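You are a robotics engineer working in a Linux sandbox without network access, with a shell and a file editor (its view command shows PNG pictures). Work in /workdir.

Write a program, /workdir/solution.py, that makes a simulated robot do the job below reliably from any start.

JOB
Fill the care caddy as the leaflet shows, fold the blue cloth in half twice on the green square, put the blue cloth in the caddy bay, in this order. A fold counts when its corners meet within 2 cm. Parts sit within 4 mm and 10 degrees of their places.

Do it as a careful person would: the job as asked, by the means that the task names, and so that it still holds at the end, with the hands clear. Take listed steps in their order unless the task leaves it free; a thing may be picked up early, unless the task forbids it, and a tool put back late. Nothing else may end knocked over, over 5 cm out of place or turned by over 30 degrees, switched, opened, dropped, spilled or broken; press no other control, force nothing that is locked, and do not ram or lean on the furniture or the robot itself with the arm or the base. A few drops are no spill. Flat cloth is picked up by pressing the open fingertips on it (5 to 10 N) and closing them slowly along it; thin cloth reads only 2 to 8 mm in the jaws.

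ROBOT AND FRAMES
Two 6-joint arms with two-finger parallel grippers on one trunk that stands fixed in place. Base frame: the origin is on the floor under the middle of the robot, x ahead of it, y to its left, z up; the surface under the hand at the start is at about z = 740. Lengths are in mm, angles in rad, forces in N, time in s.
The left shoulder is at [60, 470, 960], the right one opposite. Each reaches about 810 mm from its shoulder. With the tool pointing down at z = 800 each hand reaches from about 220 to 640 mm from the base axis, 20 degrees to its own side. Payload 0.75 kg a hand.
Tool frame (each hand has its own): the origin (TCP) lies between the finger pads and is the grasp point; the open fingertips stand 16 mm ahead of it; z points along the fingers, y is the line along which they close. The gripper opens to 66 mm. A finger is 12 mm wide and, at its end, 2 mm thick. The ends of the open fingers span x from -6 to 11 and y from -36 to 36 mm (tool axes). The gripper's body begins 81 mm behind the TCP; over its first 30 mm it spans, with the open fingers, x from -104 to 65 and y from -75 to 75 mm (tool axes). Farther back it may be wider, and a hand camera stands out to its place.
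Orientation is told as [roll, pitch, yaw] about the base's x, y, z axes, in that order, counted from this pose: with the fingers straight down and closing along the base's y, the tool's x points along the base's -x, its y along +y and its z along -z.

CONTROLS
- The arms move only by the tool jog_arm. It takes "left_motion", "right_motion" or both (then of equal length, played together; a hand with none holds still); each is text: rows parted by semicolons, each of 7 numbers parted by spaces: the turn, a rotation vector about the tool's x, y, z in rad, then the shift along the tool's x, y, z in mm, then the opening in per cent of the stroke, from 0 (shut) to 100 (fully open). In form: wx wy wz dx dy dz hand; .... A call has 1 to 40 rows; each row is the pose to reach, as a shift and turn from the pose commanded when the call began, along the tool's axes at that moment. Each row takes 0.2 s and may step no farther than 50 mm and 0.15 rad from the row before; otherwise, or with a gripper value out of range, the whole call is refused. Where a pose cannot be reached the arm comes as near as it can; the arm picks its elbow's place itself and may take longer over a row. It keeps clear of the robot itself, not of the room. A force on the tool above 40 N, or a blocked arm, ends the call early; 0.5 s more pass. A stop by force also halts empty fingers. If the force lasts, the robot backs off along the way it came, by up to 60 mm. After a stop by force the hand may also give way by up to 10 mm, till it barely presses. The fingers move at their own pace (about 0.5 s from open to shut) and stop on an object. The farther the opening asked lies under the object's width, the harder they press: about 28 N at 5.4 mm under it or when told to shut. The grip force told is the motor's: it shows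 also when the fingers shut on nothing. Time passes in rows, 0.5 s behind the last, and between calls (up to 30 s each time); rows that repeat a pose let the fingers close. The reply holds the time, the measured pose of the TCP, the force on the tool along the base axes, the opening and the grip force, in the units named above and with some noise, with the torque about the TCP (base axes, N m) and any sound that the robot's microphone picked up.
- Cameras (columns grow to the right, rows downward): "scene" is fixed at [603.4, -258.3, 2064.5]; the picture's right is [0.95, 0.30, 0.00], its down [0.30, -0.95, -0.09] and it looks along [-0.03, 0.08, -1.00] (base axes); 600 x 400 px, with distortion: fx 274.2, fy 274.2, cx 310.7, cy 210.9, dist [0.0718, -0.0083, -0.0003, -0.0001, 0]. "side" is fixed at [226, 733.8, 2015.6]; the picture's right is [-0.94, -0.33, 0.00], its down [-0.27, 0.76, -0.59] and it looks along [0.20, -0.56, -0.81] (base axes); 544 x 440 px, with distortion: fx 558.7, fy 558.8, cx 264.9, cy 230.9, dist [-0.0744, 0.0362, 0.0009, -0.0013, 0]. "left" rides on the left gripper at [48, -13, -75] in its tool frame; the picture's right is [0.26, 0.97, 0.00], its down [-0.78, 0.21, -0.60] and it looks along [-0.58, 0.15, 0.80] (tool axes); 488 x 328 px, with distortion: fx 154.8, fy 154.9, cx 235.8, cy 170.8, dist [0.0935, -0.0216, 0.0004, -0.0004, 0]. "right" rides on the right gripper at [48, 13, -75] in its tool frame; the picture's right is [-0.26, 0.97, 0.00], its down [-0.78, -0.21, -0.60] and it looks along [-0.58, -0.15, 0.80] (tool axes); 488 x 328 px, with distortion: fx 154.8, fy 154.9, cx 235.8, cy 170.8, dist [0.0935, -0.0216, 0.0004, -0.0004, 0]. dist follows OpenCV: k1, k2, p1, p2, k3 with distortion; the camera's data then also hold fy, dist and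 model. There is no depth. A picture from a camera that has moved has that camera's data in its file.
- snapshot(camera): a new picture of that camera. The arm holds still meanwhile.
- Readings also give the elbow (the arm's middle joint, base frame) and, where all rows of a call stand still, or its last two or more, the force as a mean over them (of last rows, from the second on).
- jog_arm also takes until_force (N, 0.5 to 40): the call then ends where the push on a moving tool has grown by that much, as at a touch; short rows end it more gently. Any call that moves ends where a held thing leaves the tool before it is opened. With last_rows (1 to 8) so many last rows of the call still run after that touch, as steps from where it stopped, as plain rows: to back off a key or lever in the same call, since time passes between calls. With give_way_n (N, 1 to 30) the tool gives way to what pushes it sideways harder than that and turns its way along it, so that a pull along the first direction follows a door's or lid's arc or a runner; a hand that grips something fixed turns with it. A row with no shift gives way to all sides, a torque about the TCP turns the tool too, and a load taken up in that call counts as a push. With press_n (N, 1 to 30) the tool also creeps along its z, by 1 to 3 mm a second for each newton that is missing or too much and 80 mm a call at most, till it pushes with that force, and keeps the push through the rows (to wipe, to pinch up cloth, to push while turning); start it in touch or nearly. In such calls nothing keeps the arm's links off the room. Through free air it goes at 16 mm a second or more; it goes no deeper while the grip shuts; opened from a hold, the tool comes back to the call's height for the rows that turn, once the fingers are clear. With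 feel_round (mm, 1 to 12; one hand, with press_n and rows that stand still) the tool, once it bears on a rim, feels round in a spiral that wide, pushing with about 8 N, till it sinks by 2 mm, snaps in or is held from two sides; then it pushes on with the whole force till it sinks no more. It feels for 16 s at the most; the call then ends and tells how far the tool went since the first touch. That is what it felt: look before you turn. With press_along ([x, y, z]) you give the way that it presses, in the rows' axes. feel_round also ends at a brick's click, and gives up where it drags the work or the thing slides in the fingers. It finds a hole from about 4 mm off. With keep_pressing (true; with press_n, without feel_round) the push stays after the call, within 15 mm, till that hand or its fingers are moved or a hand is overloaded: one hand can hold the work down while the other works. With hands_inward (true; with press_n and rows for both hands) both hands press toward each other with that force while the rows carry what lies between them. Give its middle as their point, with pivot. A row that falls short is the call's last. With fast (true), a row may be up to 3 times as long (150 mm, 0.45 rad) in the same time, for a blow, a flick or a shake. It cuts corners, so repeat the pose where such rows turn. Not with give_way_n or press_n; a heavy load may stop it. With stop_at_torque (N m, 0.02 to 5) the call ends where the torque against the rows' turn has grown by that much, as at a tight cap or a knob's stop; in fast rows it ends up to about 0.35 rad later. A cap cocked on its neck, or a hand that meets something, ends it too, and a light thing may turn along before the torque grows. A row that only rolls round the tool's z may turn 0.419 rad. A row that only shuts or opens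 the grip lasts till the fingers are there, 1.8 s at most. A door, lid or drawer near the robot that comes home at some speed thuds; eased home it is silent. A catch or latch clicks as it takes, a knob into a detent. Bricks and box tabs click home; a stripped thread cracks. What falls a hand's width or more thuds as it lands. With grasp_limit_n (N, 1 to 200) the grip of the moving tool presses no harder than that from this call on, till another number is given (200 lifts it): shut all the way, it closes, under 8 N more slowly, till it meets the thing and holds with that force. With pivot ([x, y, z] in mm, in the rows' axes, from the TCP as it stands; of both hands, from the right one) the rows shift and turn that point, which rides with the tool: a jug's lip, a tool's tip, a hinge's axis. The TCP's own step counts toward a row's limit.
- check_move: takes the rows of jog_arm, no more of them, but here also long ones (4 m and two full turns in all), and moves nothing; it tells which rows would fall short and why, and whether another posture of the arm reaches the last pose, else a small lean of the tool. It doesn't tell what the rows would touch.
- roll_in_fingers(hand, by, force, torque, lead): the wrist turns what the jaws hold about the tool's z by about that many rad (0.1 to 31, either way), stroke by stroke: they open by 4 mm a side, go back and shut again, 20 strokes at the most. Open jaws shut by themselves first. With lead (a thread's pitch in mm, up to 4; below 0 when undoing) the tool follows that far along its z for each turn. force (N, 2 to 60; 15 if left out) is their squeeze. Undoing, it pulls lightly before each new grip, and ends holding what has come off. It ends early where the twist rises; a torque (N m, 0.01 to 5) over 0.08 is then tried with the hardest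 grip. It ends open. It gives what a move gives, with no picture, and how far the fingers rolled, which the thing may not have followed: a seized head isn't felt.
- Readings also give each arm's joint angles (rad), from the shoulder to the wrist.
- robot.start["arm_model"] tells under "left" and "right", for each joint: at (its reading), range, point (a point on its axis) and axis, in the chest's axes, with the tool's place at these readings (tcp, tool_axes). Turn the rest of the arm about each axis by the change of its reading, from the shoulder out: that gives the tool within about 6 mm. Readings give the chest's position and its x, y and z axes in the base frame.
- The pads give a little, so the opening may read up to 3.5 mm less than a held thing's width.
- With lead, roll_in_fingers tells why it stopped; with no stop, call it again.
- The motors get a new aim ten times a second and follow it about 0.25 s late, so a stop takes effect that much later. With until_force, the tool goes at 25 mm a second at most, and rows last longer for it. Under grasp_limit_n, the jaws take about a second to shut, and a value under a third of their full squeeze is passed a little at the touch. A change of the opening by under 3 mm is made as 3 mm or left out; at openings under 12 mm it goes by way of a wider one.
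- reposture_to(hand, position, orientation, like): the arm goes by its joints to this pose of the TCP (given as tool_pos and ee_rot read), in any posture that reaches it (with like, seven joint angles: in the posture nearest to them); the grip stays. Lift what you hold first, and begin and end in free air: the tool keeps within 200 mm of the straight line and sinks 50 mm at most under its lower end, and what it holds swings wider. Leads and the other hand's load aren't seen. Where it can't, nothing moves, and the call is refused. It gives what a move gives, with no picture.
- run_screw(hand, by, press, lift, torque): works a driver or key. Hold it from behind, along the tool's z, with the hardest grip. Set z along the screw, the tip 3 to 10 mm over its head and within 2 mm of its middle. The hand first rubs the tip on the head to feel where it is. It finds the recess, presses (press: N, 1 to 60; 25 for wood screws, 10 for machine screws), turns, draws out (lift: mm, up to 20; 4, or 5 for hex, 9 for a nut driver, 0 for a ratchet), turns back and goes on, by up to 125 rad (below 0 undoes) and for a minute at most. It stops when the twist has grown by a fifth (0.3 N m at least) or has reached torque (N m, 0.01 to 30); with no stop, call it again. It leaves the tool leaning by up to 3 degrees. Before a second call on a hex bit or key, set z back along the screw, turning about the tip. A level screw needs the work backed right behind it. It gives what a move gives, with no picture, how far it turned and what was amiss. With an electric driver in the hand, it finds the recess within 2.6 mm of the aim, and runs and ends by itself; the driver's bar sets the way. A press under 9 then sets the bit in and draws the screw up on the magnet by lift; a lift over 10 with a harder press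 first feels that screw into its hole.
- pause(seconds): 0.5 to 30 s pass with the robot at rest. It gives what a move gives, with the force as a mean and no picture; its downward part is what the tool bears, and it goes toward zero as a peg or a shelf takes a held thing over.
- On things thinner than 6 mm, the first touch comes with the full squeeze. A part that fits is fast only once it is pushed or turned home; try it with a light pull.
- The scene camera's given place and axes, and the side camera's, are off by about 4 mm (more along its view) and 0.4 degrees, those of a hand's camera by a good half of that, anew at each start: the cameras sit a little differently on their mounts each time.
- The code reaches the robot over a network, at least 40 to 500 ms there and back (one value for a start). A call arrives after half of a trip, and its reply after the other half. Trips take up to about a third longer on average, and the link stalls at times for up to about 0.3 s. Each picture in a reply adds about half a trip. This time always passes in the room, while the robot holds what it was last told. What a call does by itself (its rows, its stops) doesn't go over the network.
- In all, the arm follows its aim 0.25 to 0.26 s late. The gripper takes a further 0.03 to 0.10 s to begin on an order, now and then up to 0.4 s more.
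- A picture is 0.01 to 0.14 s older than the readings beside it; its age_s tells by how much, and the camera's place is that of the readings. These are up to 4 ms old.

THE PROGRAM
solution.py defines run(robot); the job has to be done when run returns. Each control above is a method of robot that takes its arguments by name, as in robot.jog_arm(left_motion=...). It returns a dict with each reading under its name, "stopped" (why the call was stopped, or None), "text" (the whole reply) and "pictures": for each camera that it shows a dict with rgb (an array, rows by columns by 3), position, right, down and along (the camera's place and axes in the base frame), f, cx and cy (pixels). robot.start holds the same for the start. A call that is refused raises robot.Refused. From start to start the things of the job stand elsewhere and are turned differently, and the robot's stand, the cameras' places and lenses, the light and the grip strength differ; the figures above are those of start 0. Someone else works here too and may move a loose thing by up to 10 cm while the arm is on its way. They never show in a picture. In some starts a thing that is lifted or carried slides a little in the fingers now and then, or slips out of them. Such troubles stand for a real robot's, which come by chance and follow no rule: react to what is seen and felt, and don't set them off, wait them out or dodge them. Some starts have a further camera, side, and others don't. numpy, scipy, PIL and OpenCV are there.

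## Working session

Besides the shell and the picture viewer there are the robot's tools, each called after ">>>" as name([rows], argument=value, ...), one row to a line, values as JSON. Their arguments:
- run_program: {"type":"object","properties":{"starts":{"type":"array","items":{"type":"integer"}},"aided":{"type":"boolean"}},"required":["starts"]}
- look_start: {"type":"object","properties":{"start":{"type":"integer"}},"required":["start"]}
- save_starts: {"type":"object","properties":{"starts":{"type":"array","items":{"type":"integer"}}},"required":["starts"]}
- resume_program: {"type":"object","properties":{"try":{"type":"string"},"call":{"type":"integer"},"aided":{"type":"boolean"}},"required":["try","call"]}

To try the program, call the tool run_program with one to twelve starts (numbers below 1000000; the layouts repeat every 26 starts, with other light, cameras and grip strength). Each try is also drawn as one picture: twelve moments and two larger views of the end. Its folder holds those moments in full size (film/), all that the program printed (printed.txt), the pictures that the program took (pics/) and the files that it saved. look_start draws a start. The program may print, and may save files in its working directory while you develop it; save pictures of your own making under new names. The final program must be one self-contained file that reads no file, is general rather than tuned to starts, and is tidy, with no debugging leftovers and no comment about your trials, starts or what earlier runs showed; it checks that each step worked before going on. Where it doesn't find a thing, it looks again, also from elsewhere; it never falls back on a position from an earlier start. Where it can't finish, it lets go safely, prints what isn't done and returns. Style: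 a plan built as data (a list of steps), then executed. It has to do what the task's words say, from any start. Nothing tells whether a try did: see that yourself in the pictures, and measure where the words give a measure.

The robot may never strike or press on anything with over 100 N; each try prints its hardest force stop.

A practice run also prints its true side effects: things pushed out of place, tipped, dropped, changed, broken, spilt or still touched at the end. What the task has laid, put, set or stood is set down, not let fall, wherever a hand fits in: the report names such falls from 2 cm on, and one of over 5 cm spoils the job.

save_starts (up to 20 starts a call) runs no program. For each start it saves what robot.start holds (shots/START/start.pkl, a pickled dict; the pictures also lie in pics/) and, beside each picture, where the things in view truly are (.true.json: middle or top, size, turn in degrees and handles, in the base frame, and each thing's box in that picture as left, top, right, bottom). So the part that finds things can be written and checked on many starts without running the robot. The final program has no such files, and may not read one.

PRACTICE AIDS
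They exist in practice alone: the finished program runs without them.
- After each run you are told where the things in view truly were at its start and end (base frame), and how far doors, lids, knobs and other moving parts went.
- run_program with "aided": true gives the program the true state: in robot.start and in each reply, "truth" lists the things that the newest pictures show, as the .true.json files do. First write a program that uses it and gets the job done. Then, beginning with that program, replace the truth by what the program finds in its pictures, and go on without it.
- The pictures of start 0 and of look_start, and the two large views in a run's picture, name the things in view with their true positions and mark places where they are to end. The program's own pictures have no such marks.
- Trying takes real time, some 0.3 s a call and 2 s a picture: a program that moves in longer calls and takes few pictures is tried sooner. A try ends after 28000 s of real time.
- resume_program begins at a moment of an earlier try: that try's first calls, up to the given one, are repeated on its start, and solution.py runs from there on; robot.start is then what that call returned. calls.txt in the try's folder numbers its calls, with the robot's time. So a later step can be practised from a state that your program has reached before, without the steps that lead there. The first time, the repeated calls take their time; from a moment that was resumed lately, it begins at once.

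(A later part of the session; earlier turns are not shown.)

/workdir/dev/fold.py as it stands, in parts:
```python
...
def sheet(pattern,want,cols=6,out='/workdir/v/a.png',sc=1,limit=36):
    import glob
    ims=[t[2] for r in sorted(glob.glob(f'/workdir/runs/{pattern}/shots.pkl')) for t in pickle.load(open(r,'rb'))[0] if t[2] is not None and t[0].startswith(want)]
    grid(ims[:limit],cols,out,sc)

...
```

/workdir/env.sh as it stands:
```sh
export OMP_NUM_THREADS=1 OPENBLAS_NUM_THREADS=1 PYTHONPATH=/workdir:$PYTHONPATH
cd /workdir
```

```bash
cd /workdir; . ./env.sh; for s in 1 5 7 8 18 24; do echo "== $s"; grep -v -e checkpoint -e calibrated -e calls -e 'end \[' runs/053_start$s/full.txt | tr -d '[],' | cut -c1-100; done; python -c "
from dev.fold import *
sheet('053_*',('one','undo','fix'),7,sc=.75)"
```

```text
== 1
   back 20 in 33 2.1
   p4 tip -7 86 38 A -3 -3 8 B 14 -29 1 C 2 -134 D 6 146
   p4 tip 1 98 32 A -2 -2 8 B 5 -21 1 C 2 -133 D 6 146
   p4 tip 0 102 32 A -2 -3 8 B 3 -19 1 C 2 -133 D 6 146
   p5 tip 122 26 142 A -3 -3 9 B 3 -7 2 C 2 -133 D 6 146
   p5 tip 123 26 149 A -3 -2 9 B 3 -2 3 C 2 -133 D 6 146
   p6 tip 44 107 67 A -3 -2 8 B 3 -1 2 C 2 -132 D 6 146
   74 None 'right hand out of reach approached as far as the arm can: row 4 (row 4: joint 6 at its e
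   p7 tip 32 114 46 A -4 -1 8 B 3 -2 2 C 2 -131 D 6 147
ONE back 20 17 -5 3 -1 17.0
    stray 157 49 24.0 0.66
== 5
   back 20 in 34 1.9
   p4 tip -13 75 39 A 7 10 14 B 4 -31 1 C -3 -125 D 14 155
   p4 tip 0 86 33 A 8 10 14 B 1 -29 1 C -11 -113 D 16 165
   p5 tip 123 26 141 A 8 8 14 B 3 -12 6 C -11 -113 D 18 166
   p5 tip 124 25 154 A 9 9 14 B 2 5 7 C -11 -113 D 17 166
   p6 tip 44 106 69 A 8 9 15 B 1 10 3 C -11 -113 D 15 166
   72 None 'right hand out of reach approached as far as the arm can: row 4 (row 4: joint 6 at its e
   p7 tip 37 111 48 A 8 10 14 B -1 9 2 C -11 -111 D 10 169
ONE back 20 40 0 -1 9 34.0
    stray 13 64 28.0 0.96
   91 None 'right hand out of reach approached as far as the arm can: row 3 (row 3: joint 2 at its e
   92 None 'right hand out of reach approached as far as the arm can: row 13 (row 13: joint 2 at its
   94 stopped in row 2 (right hand): the force on the tool passed its limit at 40 N (the readings ar
    stray 11 20 18.0 1.0
   99 None 'right hand out of reach approached as far as the arm can: row 2 (row 2: joint 2 at its e
   104 None 'right hand out of reach approached as far as the arm can: row 6 (row 6: joint 2 at its 
   105 None 'right hand out of reach approached as far as the arm can: row 2 (row 2: joint 2 at its 
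    stray 11 20 18.0 1.0
   111 None 'right hand out of reach approached as far as the arm can: row 1 (row 1: joint 2 at its 
   115 None 'right hand out of reach approached as far as the arm can: row 7 (row 7: joint 2 at its 
   116 None 'right hand out of reach approached as far as the arm can: row 1 (row 1: joint 2 at its 
   117 None 'right hand out of reach approached as far as the arm can: row 2 (row 2: joint 2 at its 
== 7
   back 20 in 32 2.1
   p4 tip -11 86 37 A 8 12 16 B -17 -29 1 C 1 -132 D 12 146
   p5 tip 122 25 139 A 8 10 16 B -5 -20 21 C 1 -132 D 13 146
   p5 tip 122 25 155 A 7 10 17 B 54 -20 1 C 1 -132 D 13 146
   p5 tip 122 25 171 A 7 10 17 B 59 -16 9 C 1 -132 D 13 146
   p5 tip 121 25 189 A 7 10 17 B 90 10 5 C 1 -132 D 15 147
   p6 tip 41 106 68 A 8 11 17 B -12 33 1 C 1 -133 D 14 147
   77 None 'right hand out of reach approached as far as the arm can: row 4 (row 4: joint 6 at its e
   p7 tip 28 115 42 A 7 12 16 B -12 33 1 C 1 -133 D 14 148
ONE back 20 1 -27 -12 33 32.0
   87 None 'right hand out of reach approached as far as the arm can: row 19 (row 19: joint 2 at its
    stray 86 147 23.0 0.74
== 8
   back 0 in 31 2.3
   p4 tip -3 88 35 A -3 -5 9 B 30 -29 1 C -1 -135 D 7 144
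   p4 tip 6 97 29 A -3 -4 9 B 25 -23 1 C -4 -127 D 4 152
   p4 tip 7 97 31 A -3 -4 8 B 24 -23 1 C -10 -110 D 1 168
   p4 tip 8 99 28 A -3 -4 9 B 23 -23 1 C -16 -85 D -4 193
   p4 tip 8 98 28 A -3 -4 9 B 24 -23 1 C -25 -51 D -8 226
   p5 tip 124 25 139 A -4 -3 9 B 18 9 3 C -25 -51 D -5 227
   p6 tip 46 106 66 A -3 -4 8 B 17 9 3 C -24 -51 D -5 227
   67 None 'right hand out of reach approached as far as the arm can: row 3 (row 3: joint 6 at its e
   p7 tip 42 109 55 A -4 -5 8 B 17 9 3 C -24 -51 D -5 227
ONE back 0 63 2 18 9 33.0
   77 None 'right hand out of reach approached as far as the arm can: row 22 (row 22: joint 2 at its
    stray 290 51 38.0 0.64
== 18
   back 0 in 31 1.8
   p4 tip -9 83 36 A 5 4 13 B -11 -37 1 C 1 -132 D 13 148
   p5 tip 124 26 139 A 6 4 13 B 60 -34 1 C 1 -133 D 14 148
   p5 tip 126 25 155 A 7 3 13 B 94 -23 2 C 1 -133 D 14 148
   p5 tip 124 24 174 A 6 3 13 B 98 -16 3 C 2 -133 D 14 148
   p5 tip 123 26 191 A 6 3 13 B 138 13 4 C 2 -133 D 17 148
   p6 tip 46 107 68 A 5 3 14 B 120 21 15 C 2 -133 D 16 149
   68 None 'right hand out of reach approached as far as the arm can: row 4 (row 4: joint 6 at its e
   p7 tip 36 113 44 A 5 4 14 B 117 23 14 C 1 -132 D 16 149
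ONE back 0 -1 -17 114 20 31.0
   81 stopped in row 5 (right hand): the force on the tool passed its limit at 40 N (the readings ar
    stray 59 115 20.0 0.79
   88 stopped in row 18 (right hand): the force on the tool passed its limit at 40 N (the readings a
    stray 158 203 48.0 0.56
== 24
   back 0 in 33 1.9
   p4 tip -10 79 37 A 2 7 14 B -1 -41 1 C 6 -128 D 14 153
   p5 tip 124 25 140 A 3 8 15 B -5 -14 12 C 6 -127 D 15 153
   p5 tip 124 24 156 A 3 8 14 B -5 5 10 C 6 -127 D 15 153
   p6 tip 45 104 68 A 3 7 14 B -6 4 1 C 5 -126 D 16 154
   61 None 'right hand out of reach approached as far as the arm can: row 4 (row 4: joint 6 at its e
   p7 tip 34 113 44 A 2 7 14 B -7 4 1 C 5 -126 D 16 155
ONE back 0 5 -29 -8 3 38.0
    stray 128 206 37.0 0.64
```

View /workdir/v/a.png

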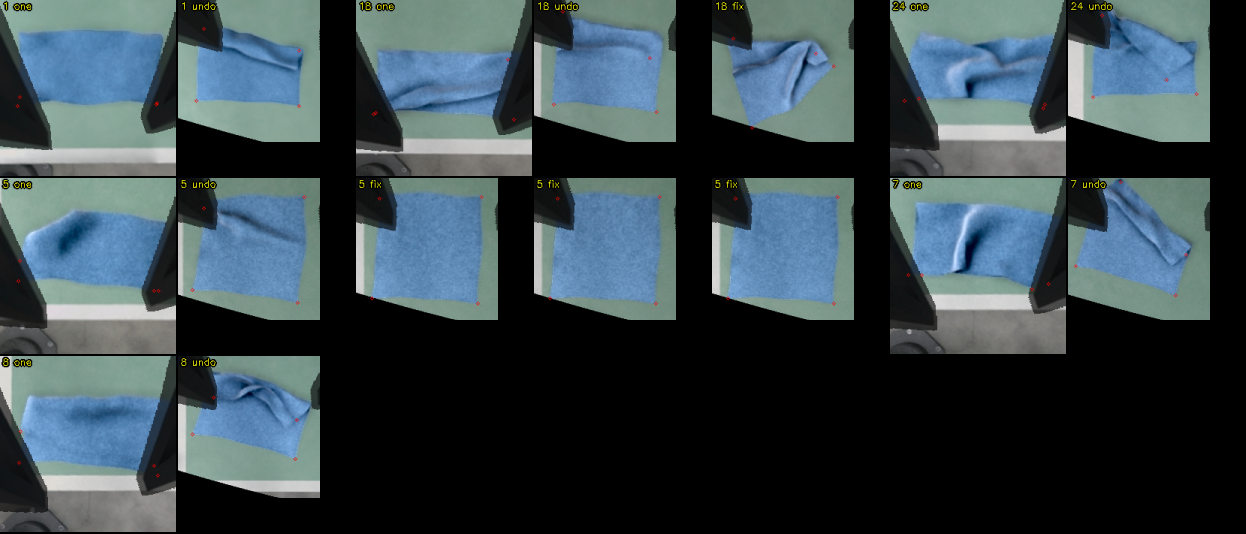

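```bash
cd /workdir; cat env.sh; ls; ls src dev exp sim; wc -l src/* dev/*.py; cat dev/fold.py
```

```text
export OMP_NUM_THREADS=1 OPENBLAS_NUM_THREADS=1 PYTHONPATH=/workdir:$PYTHONPATH
cd /workdir
__pycache__
build.py
dev
env.sh
exp
lib.py
model16.pkl
model2.pkl
mont.py
old
pics
runs
shots
sim
solution.py
src
start0
summ.py
t.py
v
dev:
__pycache__
calview.py
clothlib.py
filllib.py
fit_shapes.py
fold.py
kin.py
logpics.py
recal.py
replay.py
t_cam.py
t_parts.py
t_plan.py
view.py
wrap.py

exp:
cloth1.py
cloth10.py
cloth11.py
cloth12.py
cloth13.py
cloth14.py
cloth15.py
cloth16.py
cloth17.py
cloth2.py
cloth3.py
cloth4.py
cloth5.py
cloth6.py
cloth7.py
cloth8.py
cloth9.py
feel.py
fill1.py
fold1.py
fold2.py
fold3.py
fold4.py
fold5.py
fold6.py
fold7.py
model.py
survey1.py

sim:
cloth.py
cma.py
ep044.pkl
ep2.pkl
episodes.pkl
episodes.py
fit.py
fit2.py
fit3.pkl
fit3.py
fold.py
g.py
jit.py
o1.py
o1_corner.pkl
o2.pkl
o2.py
o3.pkl
o3.py
o4.py
o4H.pkl
o4S.pkl
o5.py
o5one.pkl
o5two.pkl
o6.py
o6mid.pkl
o6quarter.pkl
o7.py
o7a.pkl
o7b.pkl
o8.py
o8a.pkl
o8b.pkl
par2.pkl
pool1.pkl
pool1.py
pool2.pkl
pool3.pkl
pool4.py
pool4_0.pkl
pool4_1.pkl
real.py
s1.py
t1.py
t2.py
t3.py
t4.py
t5.py
t6.py
u1.pkl
u1.py
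w1.py
w2.py

src:
00_head.py
10_geometry.py
20_arm.py
25_gripper.py
30_picture.py
40_calibration.py
50_parts.py
55_bench.py
60_handling.py
65_filling.py
    24 src/00_head.py
    83 src/10_geometry.py
   231 src/20_arm.py
    70 src/25_gripper.py
   195 src/30_picture.py
   256 src/40_calibration.py
   190 src/50_parts.py
   111 src/55_bench.py
   134 src/60_handling.py
   191 src/65_filling.py
    11 dev/calview.py
   260 dev/clothlib.py
    34 dev/filllib.py
    44 dev/fit_shapes.py
   190 dev/fold.py
    54 dev/kin.py
    17 dev/logpics.py
    33 dev/recal.py
    16 dev/replay.py
    22 dev/t_cam.py
    13 dev/t_parts.py
    25 dev/t_plan.py
    22 dev/view.py
    38 dev/wrap.py
  2264 total
from dev.view import *
import pickle,os
TIP=np.array([2,0,16.])
def flat(v): return unit(np.asarray(v,float)*[1,1,0])
def near(a,b): return b+(a-b+180)%360-180
def ri(a): return np.round(a).astype(int).tolist()
def tipped(w,flip):
    """w: x, y, z of the fingertips, bearing of the closing line, lean of the tool's back towards that bearing"""
    axes=turn(level(w[3]+90)*np.radians(w[4]))@tool_pose((0,0,0),w[3]+90,0,180*flip)[:3,:3]
    return pose(w[:3]-axes@TIP,axes)
def polyline(ws,f):
    ws=np.array(ws); t=np.cumsum([0]+[max(norm(b[:3]-a[:3]),norm(b[3:]-a[3:])*1.5,1) for a,b in zip(ws,ws[1:])]); t/=t[-1]
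    return lambda u: tipped(np.array([np.interp(u,t,v) for v in ws.T]),f)
def world(fr,w,ref):
    o,x,y=fr; sg=np.sign(np.cross(x,y)[2]); return np.r_[(o+w[0]*x+w[1]*y)[:2],TABLE+w[2],near(bearing(x)+sg*w[3],ref),w[4]]
def rel(fr,c): o,x,y=fr; return ri(np.array([(c-o)@x,(c-o)@y,c[...,2]-TABLE]).T)
def enh(im):
    l=cv2.cvtColor(im,cv2.COLOR_BGR2LAB).astype(np.float32); b=(im[...,0].astype(int)-im[...,1])>20
    if b.sum()>100: m=np.median(l[...,0][b]); l[...,0]=np.where(b,(l[...,0]-m)*3+140,l[...,0])
    return cv2.cvtColor(l.clip(0,255).astype(np.uint8),cv2.COLOR_LAB2BGR)
class Lab:
    def __init__(s,robot,ck=None):
        s.robot=robot; s.shots=[]; s.data=[]; s.start=int(os.getcwd().split('start')[-1])
        if ck: s.b,s.off,s.order=robot.restore(ck); s.b.robot=s.b.left.robot=s.b.right.robot=robot
        else:
            s.b=Bench(robot); s.b.calibrate(); s.b.use(s.b.right); park(s.b.left); s.order=None
            s.off=(s.b.square[:3,3]-robot.truth['green square']['top'])*[1,1,0]
        s.R=s.b.right; sq=s.b.square[:3,3]; s.centre=np.array([max(sq[0]-142,450),min(sq[1]+135,-470),TABLE])
    def ck(s,name=''): s.robot.checkpoint((s.b,s.off,s.order),name)
    @property
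    def truth(s): return s.robot.truth['blue cloth']
    def known(s): return np.array(s.truth['own_corners'])+s.off
    def now(s,tag=''):
        p=s.R.look(); c=s.known(); s.shots.append((tag,p,None,c,s.truth['top_z'])); s.data.append(('see',c)); return c
    def over(s,tag,at=None):
        R=s.R; at=s.known().mean(0) if at is None else at; R.opening=66; rise(R,830); R.swing(tool_pose([at[0]-25,at[1]-10,1060],0,-5)); c=s.now(tag); p=s.shots[-1][1]
        xr,yr=(at[0]-190,at[0]+190),(at[1]-190,at[1]+190); im=enh(top(p,xr,yr,2))
        for k,q in enumerate(c): cv2.circle(im,top_px(q,xr,yr,2),2,(0,0,255),1)
        s.shots[-1]=(tag,p,label(im,f'{s.start} {tag}'),c,s.truth['top_z']); return c
    def tip(s): return apply(s.R.tool,TIP)
    def flip_for(s,ws):
        R=s.R
        def worst(f):
            way=polyline(ws,f); T=[way(u) for u in np.linspace(0,1,41)]; J=np.array([R.joints_for(t) for t in T])
            return min(min(map(R.slack,T)),30)-abs(J[:,5]).max()-1000*(abs(np.diff(J,axis=0)).max()>1.2)
        f=max((0,1),key=worst); return f,worst(f)
    def press(s,T,W,force,lean=.4):
        R=s.R; R.opening=W; R.swing(shifted(T,[0,0,35])); R.line(T,90); R.settle(T,TIP,(2.5,lean),3); R.set_opening(W,8,press_n=force)
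    def take(s,c,inw,f,inner=34,outer=-10,tilt=2,force=7):
        R=s.R; W=inner-outer; T=tipped(np.r_[(c+(outer+W/2)*inw)[:2],TABLE+8+abs(tilt),bearing(inw),-tilt],f)
        s.press(T,W,force); S=R.command; t=np.arange(1,11)/10; s.info='in %.0f'%((s.tip()-c)@inw+W/2)
        R.jog([R.backward(shifted(S,inw*W/2*min(1,u+.1)*1.15)) for u in t],W*(1-t),press_n=force)
        s.data.append(('take',s.tip(),inw,R.width)); return R.width>.8
    def go(s,ws,f,speed):
        ws=[np.r_[s.tip(),ws[0][3:]],*ws[1:]]; ok=s.R.trace(polyline(ws,f),speed); s.data.append(('go',np.array(ws),speed,s.tip())); return ok
    def let_go(s,opening=30):
        R=s.R; s.data.append(('free',s.tip())); R.set_opening(opening,1); R.line(shifted(R.tool,-60*R.tool[:3,2]),80)
    def carry(s,c0,inw,frame,W,tag,speed=85,last=85,track=True,steps=False,**grip):
        R=s.R; fr=frame(s.known()); ws=[np.r_[c0+grip.get('inner',34)*inw,bearing(inw),-grip.get('tilt',2)]]
        for w in W: ws.append(world(fr,w,ws[-1][3]))
        f,sl=s.flip_for(ws); ok=s.take(c0,inw,f,**grip); s.w=R.width; s.sl=sl
        if not ok: print(' ',tag,'EMPTY',R.width); s.let_go(40); return None
        if track:
            for k in range(len(ws)-3) if steps else []: s.go(ws[k:k+2],f,speed); print('     ',rel(fr,s.now(tag+' step')[s.order]))
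            s.go(ws[-3:-1] if steps else ws[:-1],f,speed); c=s.now(tag+' high'); print('  ',tag,s.info,'w',s.w,R.width,'slack %.0f'%sl,'high',rel(fr,c[s.order]))
            e=world(frame(c),W[-1],ws[-2][3]); s.go([ws[-2],e],f,last); R.settle(tipped(e,f),TIP,(2,3),2)
            c=s.now(tag+' held'); print('    tip',rel(fr,s.tip()),'held',rel(fr,c[s.order]))
        else: s.go(ws,f,speed)
        s.let_go(); c=s.over(tag); print('    end',rel(fr,c[s.order]),'top',s.truth['top_z']-TABLE); return c
    def slide(s,p,q,closing,turn_by):
        R=s.R; ws=[np.r_[p[:2],TABLE+9,closing,0],np.r_[q[:2],TABLE+9,closing+turn_by,0]]; f,_=s.flip_for(ws); s.press(tipped(ws[0],f),60,5,.6)
        R.line(at_height(tipped(ws[1],f),R.tool[2,3]),60,press_n=5); R.lift(800,100)
    def onto_square(s):
        s.robot.snapshot(camera='scene'); c=s.known()
        for k in range(4):
            mid=c.mean(0); yaw=(bearing(c[0]-c[1])+45)%90-45; d=(s.centre-mid)*[1,1,0]
            if abs(d[0])<12 and abs(d[1])<25 and abs(yaw)<6: break
            if norm(d)<12: d=level(-90)
            lead=max((yaw+90*j for j in range(4)),key=lambda a:level(a)@d)
            s.slide(mid+100*level(lead),s.centre+100*level(lead-yaw),lead+90,-yaw); c=s.over('slid',s.centre)
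        s.data.append(('flat',c)); return c
    def name(s):
        c=s.known(); far=np.argsort(-c[:,0]); A,B=sorted(far[:2],key=lambda k:-c[k,1]); D,C=sorted(far[2:],key=lambda k:-c[k,1]); s.order=[A,D,B,C]; return c
    def frame1(s,c):
        A,D,B,C=s.order; y=flat(c[D]-c[C]); return (c[C]+c[D])/2*[1,1,0]+[0,0,TABLE],np.cross(y,UP),y
    def gaps1(s):
        A,D,B,C=s.order; c=s.known(); o,x,y=s.frame1(c); return [ri([d@x,d@y]) for d in(c[A]-c[D],c[B]-c[C])]
    def first(s,W,tag='one',**kw):
        for t in range(2):
            c=s.name(); A,D,B,C=s.order; c=s.carry(c[A],flat(c[C]-c[A]),s.frame1,W,tag,**kw)
            if c is not None: return c
            s.over('again')
    def second(s,W,tag='two',t_edge=0,**kw):
        A,D,B,C=s.order
        for t in range(2):
            c=s.known(); u=flat(c[D]-c[C]); v=np.cross(u,UP); inw=unit(v-u); fr=lambda c:((c[B]+c[C])/2*[1,1,0]+[0,0,TABLE],u,v)
            if t_edge: inw=-u
            c=s.carry((c[A]+c[D])/2+t_edge*v,inw,fr,W,tag,**{'inner':44,'outer':-16,'tilt':4,**kw})
            if c is not None: return c
            s.over('again')
    def spread(s): c=s.known(); return np.linalg.norm(c[:,None,:2]-c[None,:,:2],axis=2).max()
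    def stray(s):
        """the corner that is out of a flat square, and where it belongs"""
        c=s.known(); opts=[]
        for k in range(4):
            a,o,b=c[(k+1)%4],c[(k+2)%4],c[(k+3)%4]; opts.append((abs(norm(a-o)-279)+abs(norm(b-o)-279)+abs(norm(a-b)-394),k,a+b-o))
        return min(opts,key=lambda t:t[0])
    def unfold(s):
        A,D,B,C=s.order; c=s.known(); o,x,y=s.frame1(c)
        s.carry(c[A],unit(x-y),s.frame1,[[65,-9,141,342,2],[188,12,86,319,-12],[244,0,101,384,3],[300,150,30,415,3]],'undo',129,track=False,tilt=0)
        for k in range(3):
            bad,j,home=s.stray(); c=s.known(); d=(home-c[j])*[1,1,0]
            if bad<40 and norm(d)<18 and s.truth['top_z']<TABLE+14: return True
            if bad>70 or norm(d)<18: return False
            n=unit(d); out=flat(home-c[(j+2)%4]); inw=-(out-2*(out@n)*n); fr=(c[j]*[1,1,0]+[0,0,TABLE],n,np.cross(UP,n)); L=norm(d); a=bearing(inw)-bearing(n); e=near(bearing(out)-bearing(n),a)
            s.carry(c[j],inw,lambda c:fr,[[L*.3,0,30+L*.35,a,0],[L*.7,0,30+L*.35,e,0],[L-10*np.cos(np.radians(e)),-10*np.sin(np.radians(e)),18,e,10]],'fix',110,track=False,tilt=0 if c[j,2]>TABLE+2 else 2)
        return False
    def save(s):
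        ims=[t[2] for t in s.shots if t[2] is not None]; ims and grid(ims,6,'shots.png'); pickle.dump((s.shots,s.data),open('shots.pkl','wb'))
def top_view(s,p,q,c,tag,half=70,res=.6):
    xr,yr=(q[0]-half,q[0]+half),(q[1]-half,q[1]+half); im=enh(top(p,xr,yr,res,TABLE+2))
    for v in c: cv2.circle(im,top_px(p.on_plane(p.pixels(v),TABLE+2)[0],xr,yr,res),2,(0,0,255),1)
    s.shots[-1]=(tag,p,label(im,f'{s.start} {tag}'),c,s.truth['top_z'])
def close(s,q,inw,tag,h=42):
    R=s.R; T=tool_pose(np.r_[(q-inw*(48*h/91+12))[:2],TABLE+h+16],bearing(inw)+12); R.opening=66
    if norm((R.tool[:3,3]-T[:3,3])[:2])>40: rise(R,820); R.swing(at_height(T,820))
    R.swing(T); c=s.now(tag); top_view(s,s.shots[-1][1],q+30*inw,c,tag); return c
def whole(s,tag,at=None,depth=140):
    R=s.R; at=s.known().mean(0) if at is None else at; R.opening=66; rise(R,830); R.swing(tool_pose([at[0]-depth/2+5,at[1]-8,935+depth/4],0,-22,10)); c=s.now(tag)
    top_view(s,s.shots[-1][1],at+[30,0,0],c,tag,175,1.5); return c
def pinch(s,c,inw,f,inner=34,outer=-10,thick=1.5,force=7):
    R=s.R; W=inner-outer; pin=np.r_[(c+inner*inw)[:2],TABLE+8+thick]
    def at(w,pin):
        tilt=min(np.degrees(np.arctan2(thick,w)),22); return tipped(np.r_[pin-(inw*np.cos(np.radians(tilt))+UP*np.sin(np.radians(tilt)))*w/2,bearing(inw),-tilt],f)
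    T=at(W,pin); s.press(T,W,force); S=R.command; t=np.arange(1,11)/10; s.info='in %.0f'%((s.tip()-c)@inw+W/2)
    B=R.true_pose(R.aim()); rows=[]
    for u in t:
        G=at(W*(1-min(1,u+.1)),pin+inw*W/2*.15*u); rows.append(R.joints_for(pose(B[:3,3]+G[:3,3]-T[:3,3],G[:3,:3]@T[:3,:3].T@B[:3,:3])))
    R.jog(rows,W*(1-t),press_n=force); s.data.append(('take',s.tip(),inw,R.width)); s.w=R.width; s.lean=-min(np.degrees(np.arctan2(thick,.01)),22); return R.width>.8
def relay(s,k,j,frame,W,tag,end=(15,-16,17),thick=0,speed=110,inner=34,outer=-10):
    '''lay corner k on corner j; frame(c): origin in the bottom corner, x and y along its edges'''
    R=s.R; c=s.known(); c0=c[k].mean(0); fr=frame(c); o,x,y=fr; inw=unit(x+y); b=bearing(inw)
    ws=[np.r_[c0+inner*inw,b,0]]+[np.r_[(o+w[0]*x+w[1]*y)[:2],TABLE+w[2],b,0] for w in W]
    last=lambda o:np.r_[(o+end[0]*x+end[1]*y)[:2],TABLE+end[2],b,-15]
    f,sl=s.flip_for(ws+[last(o)]); before=rel(fr,c0)
    if not pinch(s,c0,inw,f,inner,outer,thick): print(tag,before,'EMPTY'); s.let_go(40); close(s,o,inw,tag); return
    ws[0][4]=s.lean; s.go(ws,f,speed); c=s.now(tag+' high'); moved=rel(fr,c[j].mean(0)); high=rel(fr,c[k].mean(0)-s.tip()+o)
    e=last(frame(c)[0]); s.go([ws[-1],e],f,85); c=s.now(tag+' low'); fr2=frame(c); R.settle(tipped(last(fr2[0]),f),TIP,(2,3),3)
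    tip=s.tip(); s.let_go(); c=close(s,fr2[0],inw,tag); fr3=frame(c)
    print(tag,before,s.info,'w',s.w,'bottom',moved,rel(fr,fr2[0])[:2],rel(fr,fr3[0])[:2],'held',high,'tip',rel(fr3,tip),'->',rel(fr3,c[k].mean(0)))
def run_lab(f,ck=None):
    def run(robot):
        lab=Lab(robot,ck(int(os.getcwd().split('start')[-1])) if callable(ck) else ck)
        try: f(lab)
        finally: lab.save()
    return run
def variant(first): return int(os.path.basename(os.getcwd())[:3])-first
def sheet(pattern,want,cols=6,out='/workdir/v/a.png',sc=1,limit=36):
    import glob
    ims=[t[2] for r in sorted(glob.glob(f'/workdir/runs/{pattern}/shots.pkl')) for t in pickle.load(open(r,'rb'))[0] if t[2] is not None and t[0].startswith(want)]
    grid(ims[:limit],cols,out,sc)

def strip(run,want,cols=4,out='/workdir/v/a.png',sc=1):
    ims=[]
    for r in run:
        for t in pickle.load(open(f'/workdir/runs/{r}/shots.pkl','rb'))[0]:
            if t[0].startswith(want): ims.append(cv2.resize(t[2],(246,246)) if t[2] is not None else label(cv2.resize(enh(bgr(t[1]))[:250,60:430],(364,246),interpolation=cv2.INTER_AREA)[:,40:330],t[0]))
    grid(ims,cols,out,sc)
def transfer(s,inner=46,outer=-16,tilt=7,steps=True,touch=88,hang=172,end=(-62,22),speed=70):
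    R=s.R; b=s.b; c=s.known(); t=s.truth; mid=np.array(t['centre'])+s.off; tip=c.mean(0); inw=flat(mid-tip)
    bay=apply(b.caddy,[*BAY_CENTRE[:2],FLOOR-DECK]); d=flat(apply(b.caddy,[1,1,0])-b.caddy[:3,3]); a=near(bearing(d),bearing(inw))
    def way(p,least=0):
        for lean in range(least,95,3):
            w=np.r_[p,a,-lean]
            if R.slack(tipped(w,0))>4 or R.slack(tipped(w,1))>4: return w
        return w
    ws=[np.r_[tip+inner*inw,bearing(inw),-tilt],np.r_[tip+inw*100+UP*130,bearing(inw),-10],np.r_[tip+inw*150+UP*215,a,-20],way(bay+d*touch+UP*(hang+45),25),way(bay+d*touch+UP*hang,25)]
    for u in(.33,.66,1): ws.append(way(bay+d*(touch+(end[0]-touch)*u)+UP*(hang+(end[1]-hang)*u),20))
    f,sl=s.flip_for(ws); ok=s.take(tip,inw,f,inner,outer,tilt); print('  take',s.info,R.width,'slack %.0f'%sl,[round(w[4]) for w in ws]); fr=(bay,d,np.cross(UP,d))
    if not ok: return s.let_go()
    s.go(ws[:2],f,90); c=s.now('bay lifted'); print('    ',R.width,ri(c-s.tip()))
    s.go(ws[1:5],f,120)
    for k in range(4,7):
        if steps or k==6: c=s.now('bay step'); print('    ',R.width,'tip',rel(fr,s.tip()),rel(fr,c))
        s.go(ws[k:k+2],f,speed)
    c=s.now('bay held'); print('    ',R.width,'tip',rel(fr,s.tip()),rel(fr,c)); s.let_go(); rise(R)
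    p=b.view(R,bay,height=TRAVEL+60)[0]; c=s.known(); xr,yr=(bay[0]-140,bay[0]+140),(bay[1]-140,bay[1]+140); im=top(p,xr,yr,1.1,FLOOR+10)
    for q in c: cv2.circle(im,top_px(q,xr,yr,1.1),2,(0,0,255),1)
    s.shots.append(('bay',p,label(im,f'{s.start} bay'),c,s.truth['top_z'])); s.data.append(('see',c))
    print('bay spread %.0f'%s.spread(),ri(c-bay),'outline',ri(np.array(s.truth['corners'])[:,:2]+s.off[:2]-bay[:2]),s.truth['top_z']-FLOOR,s.truth['lies_open'])
```

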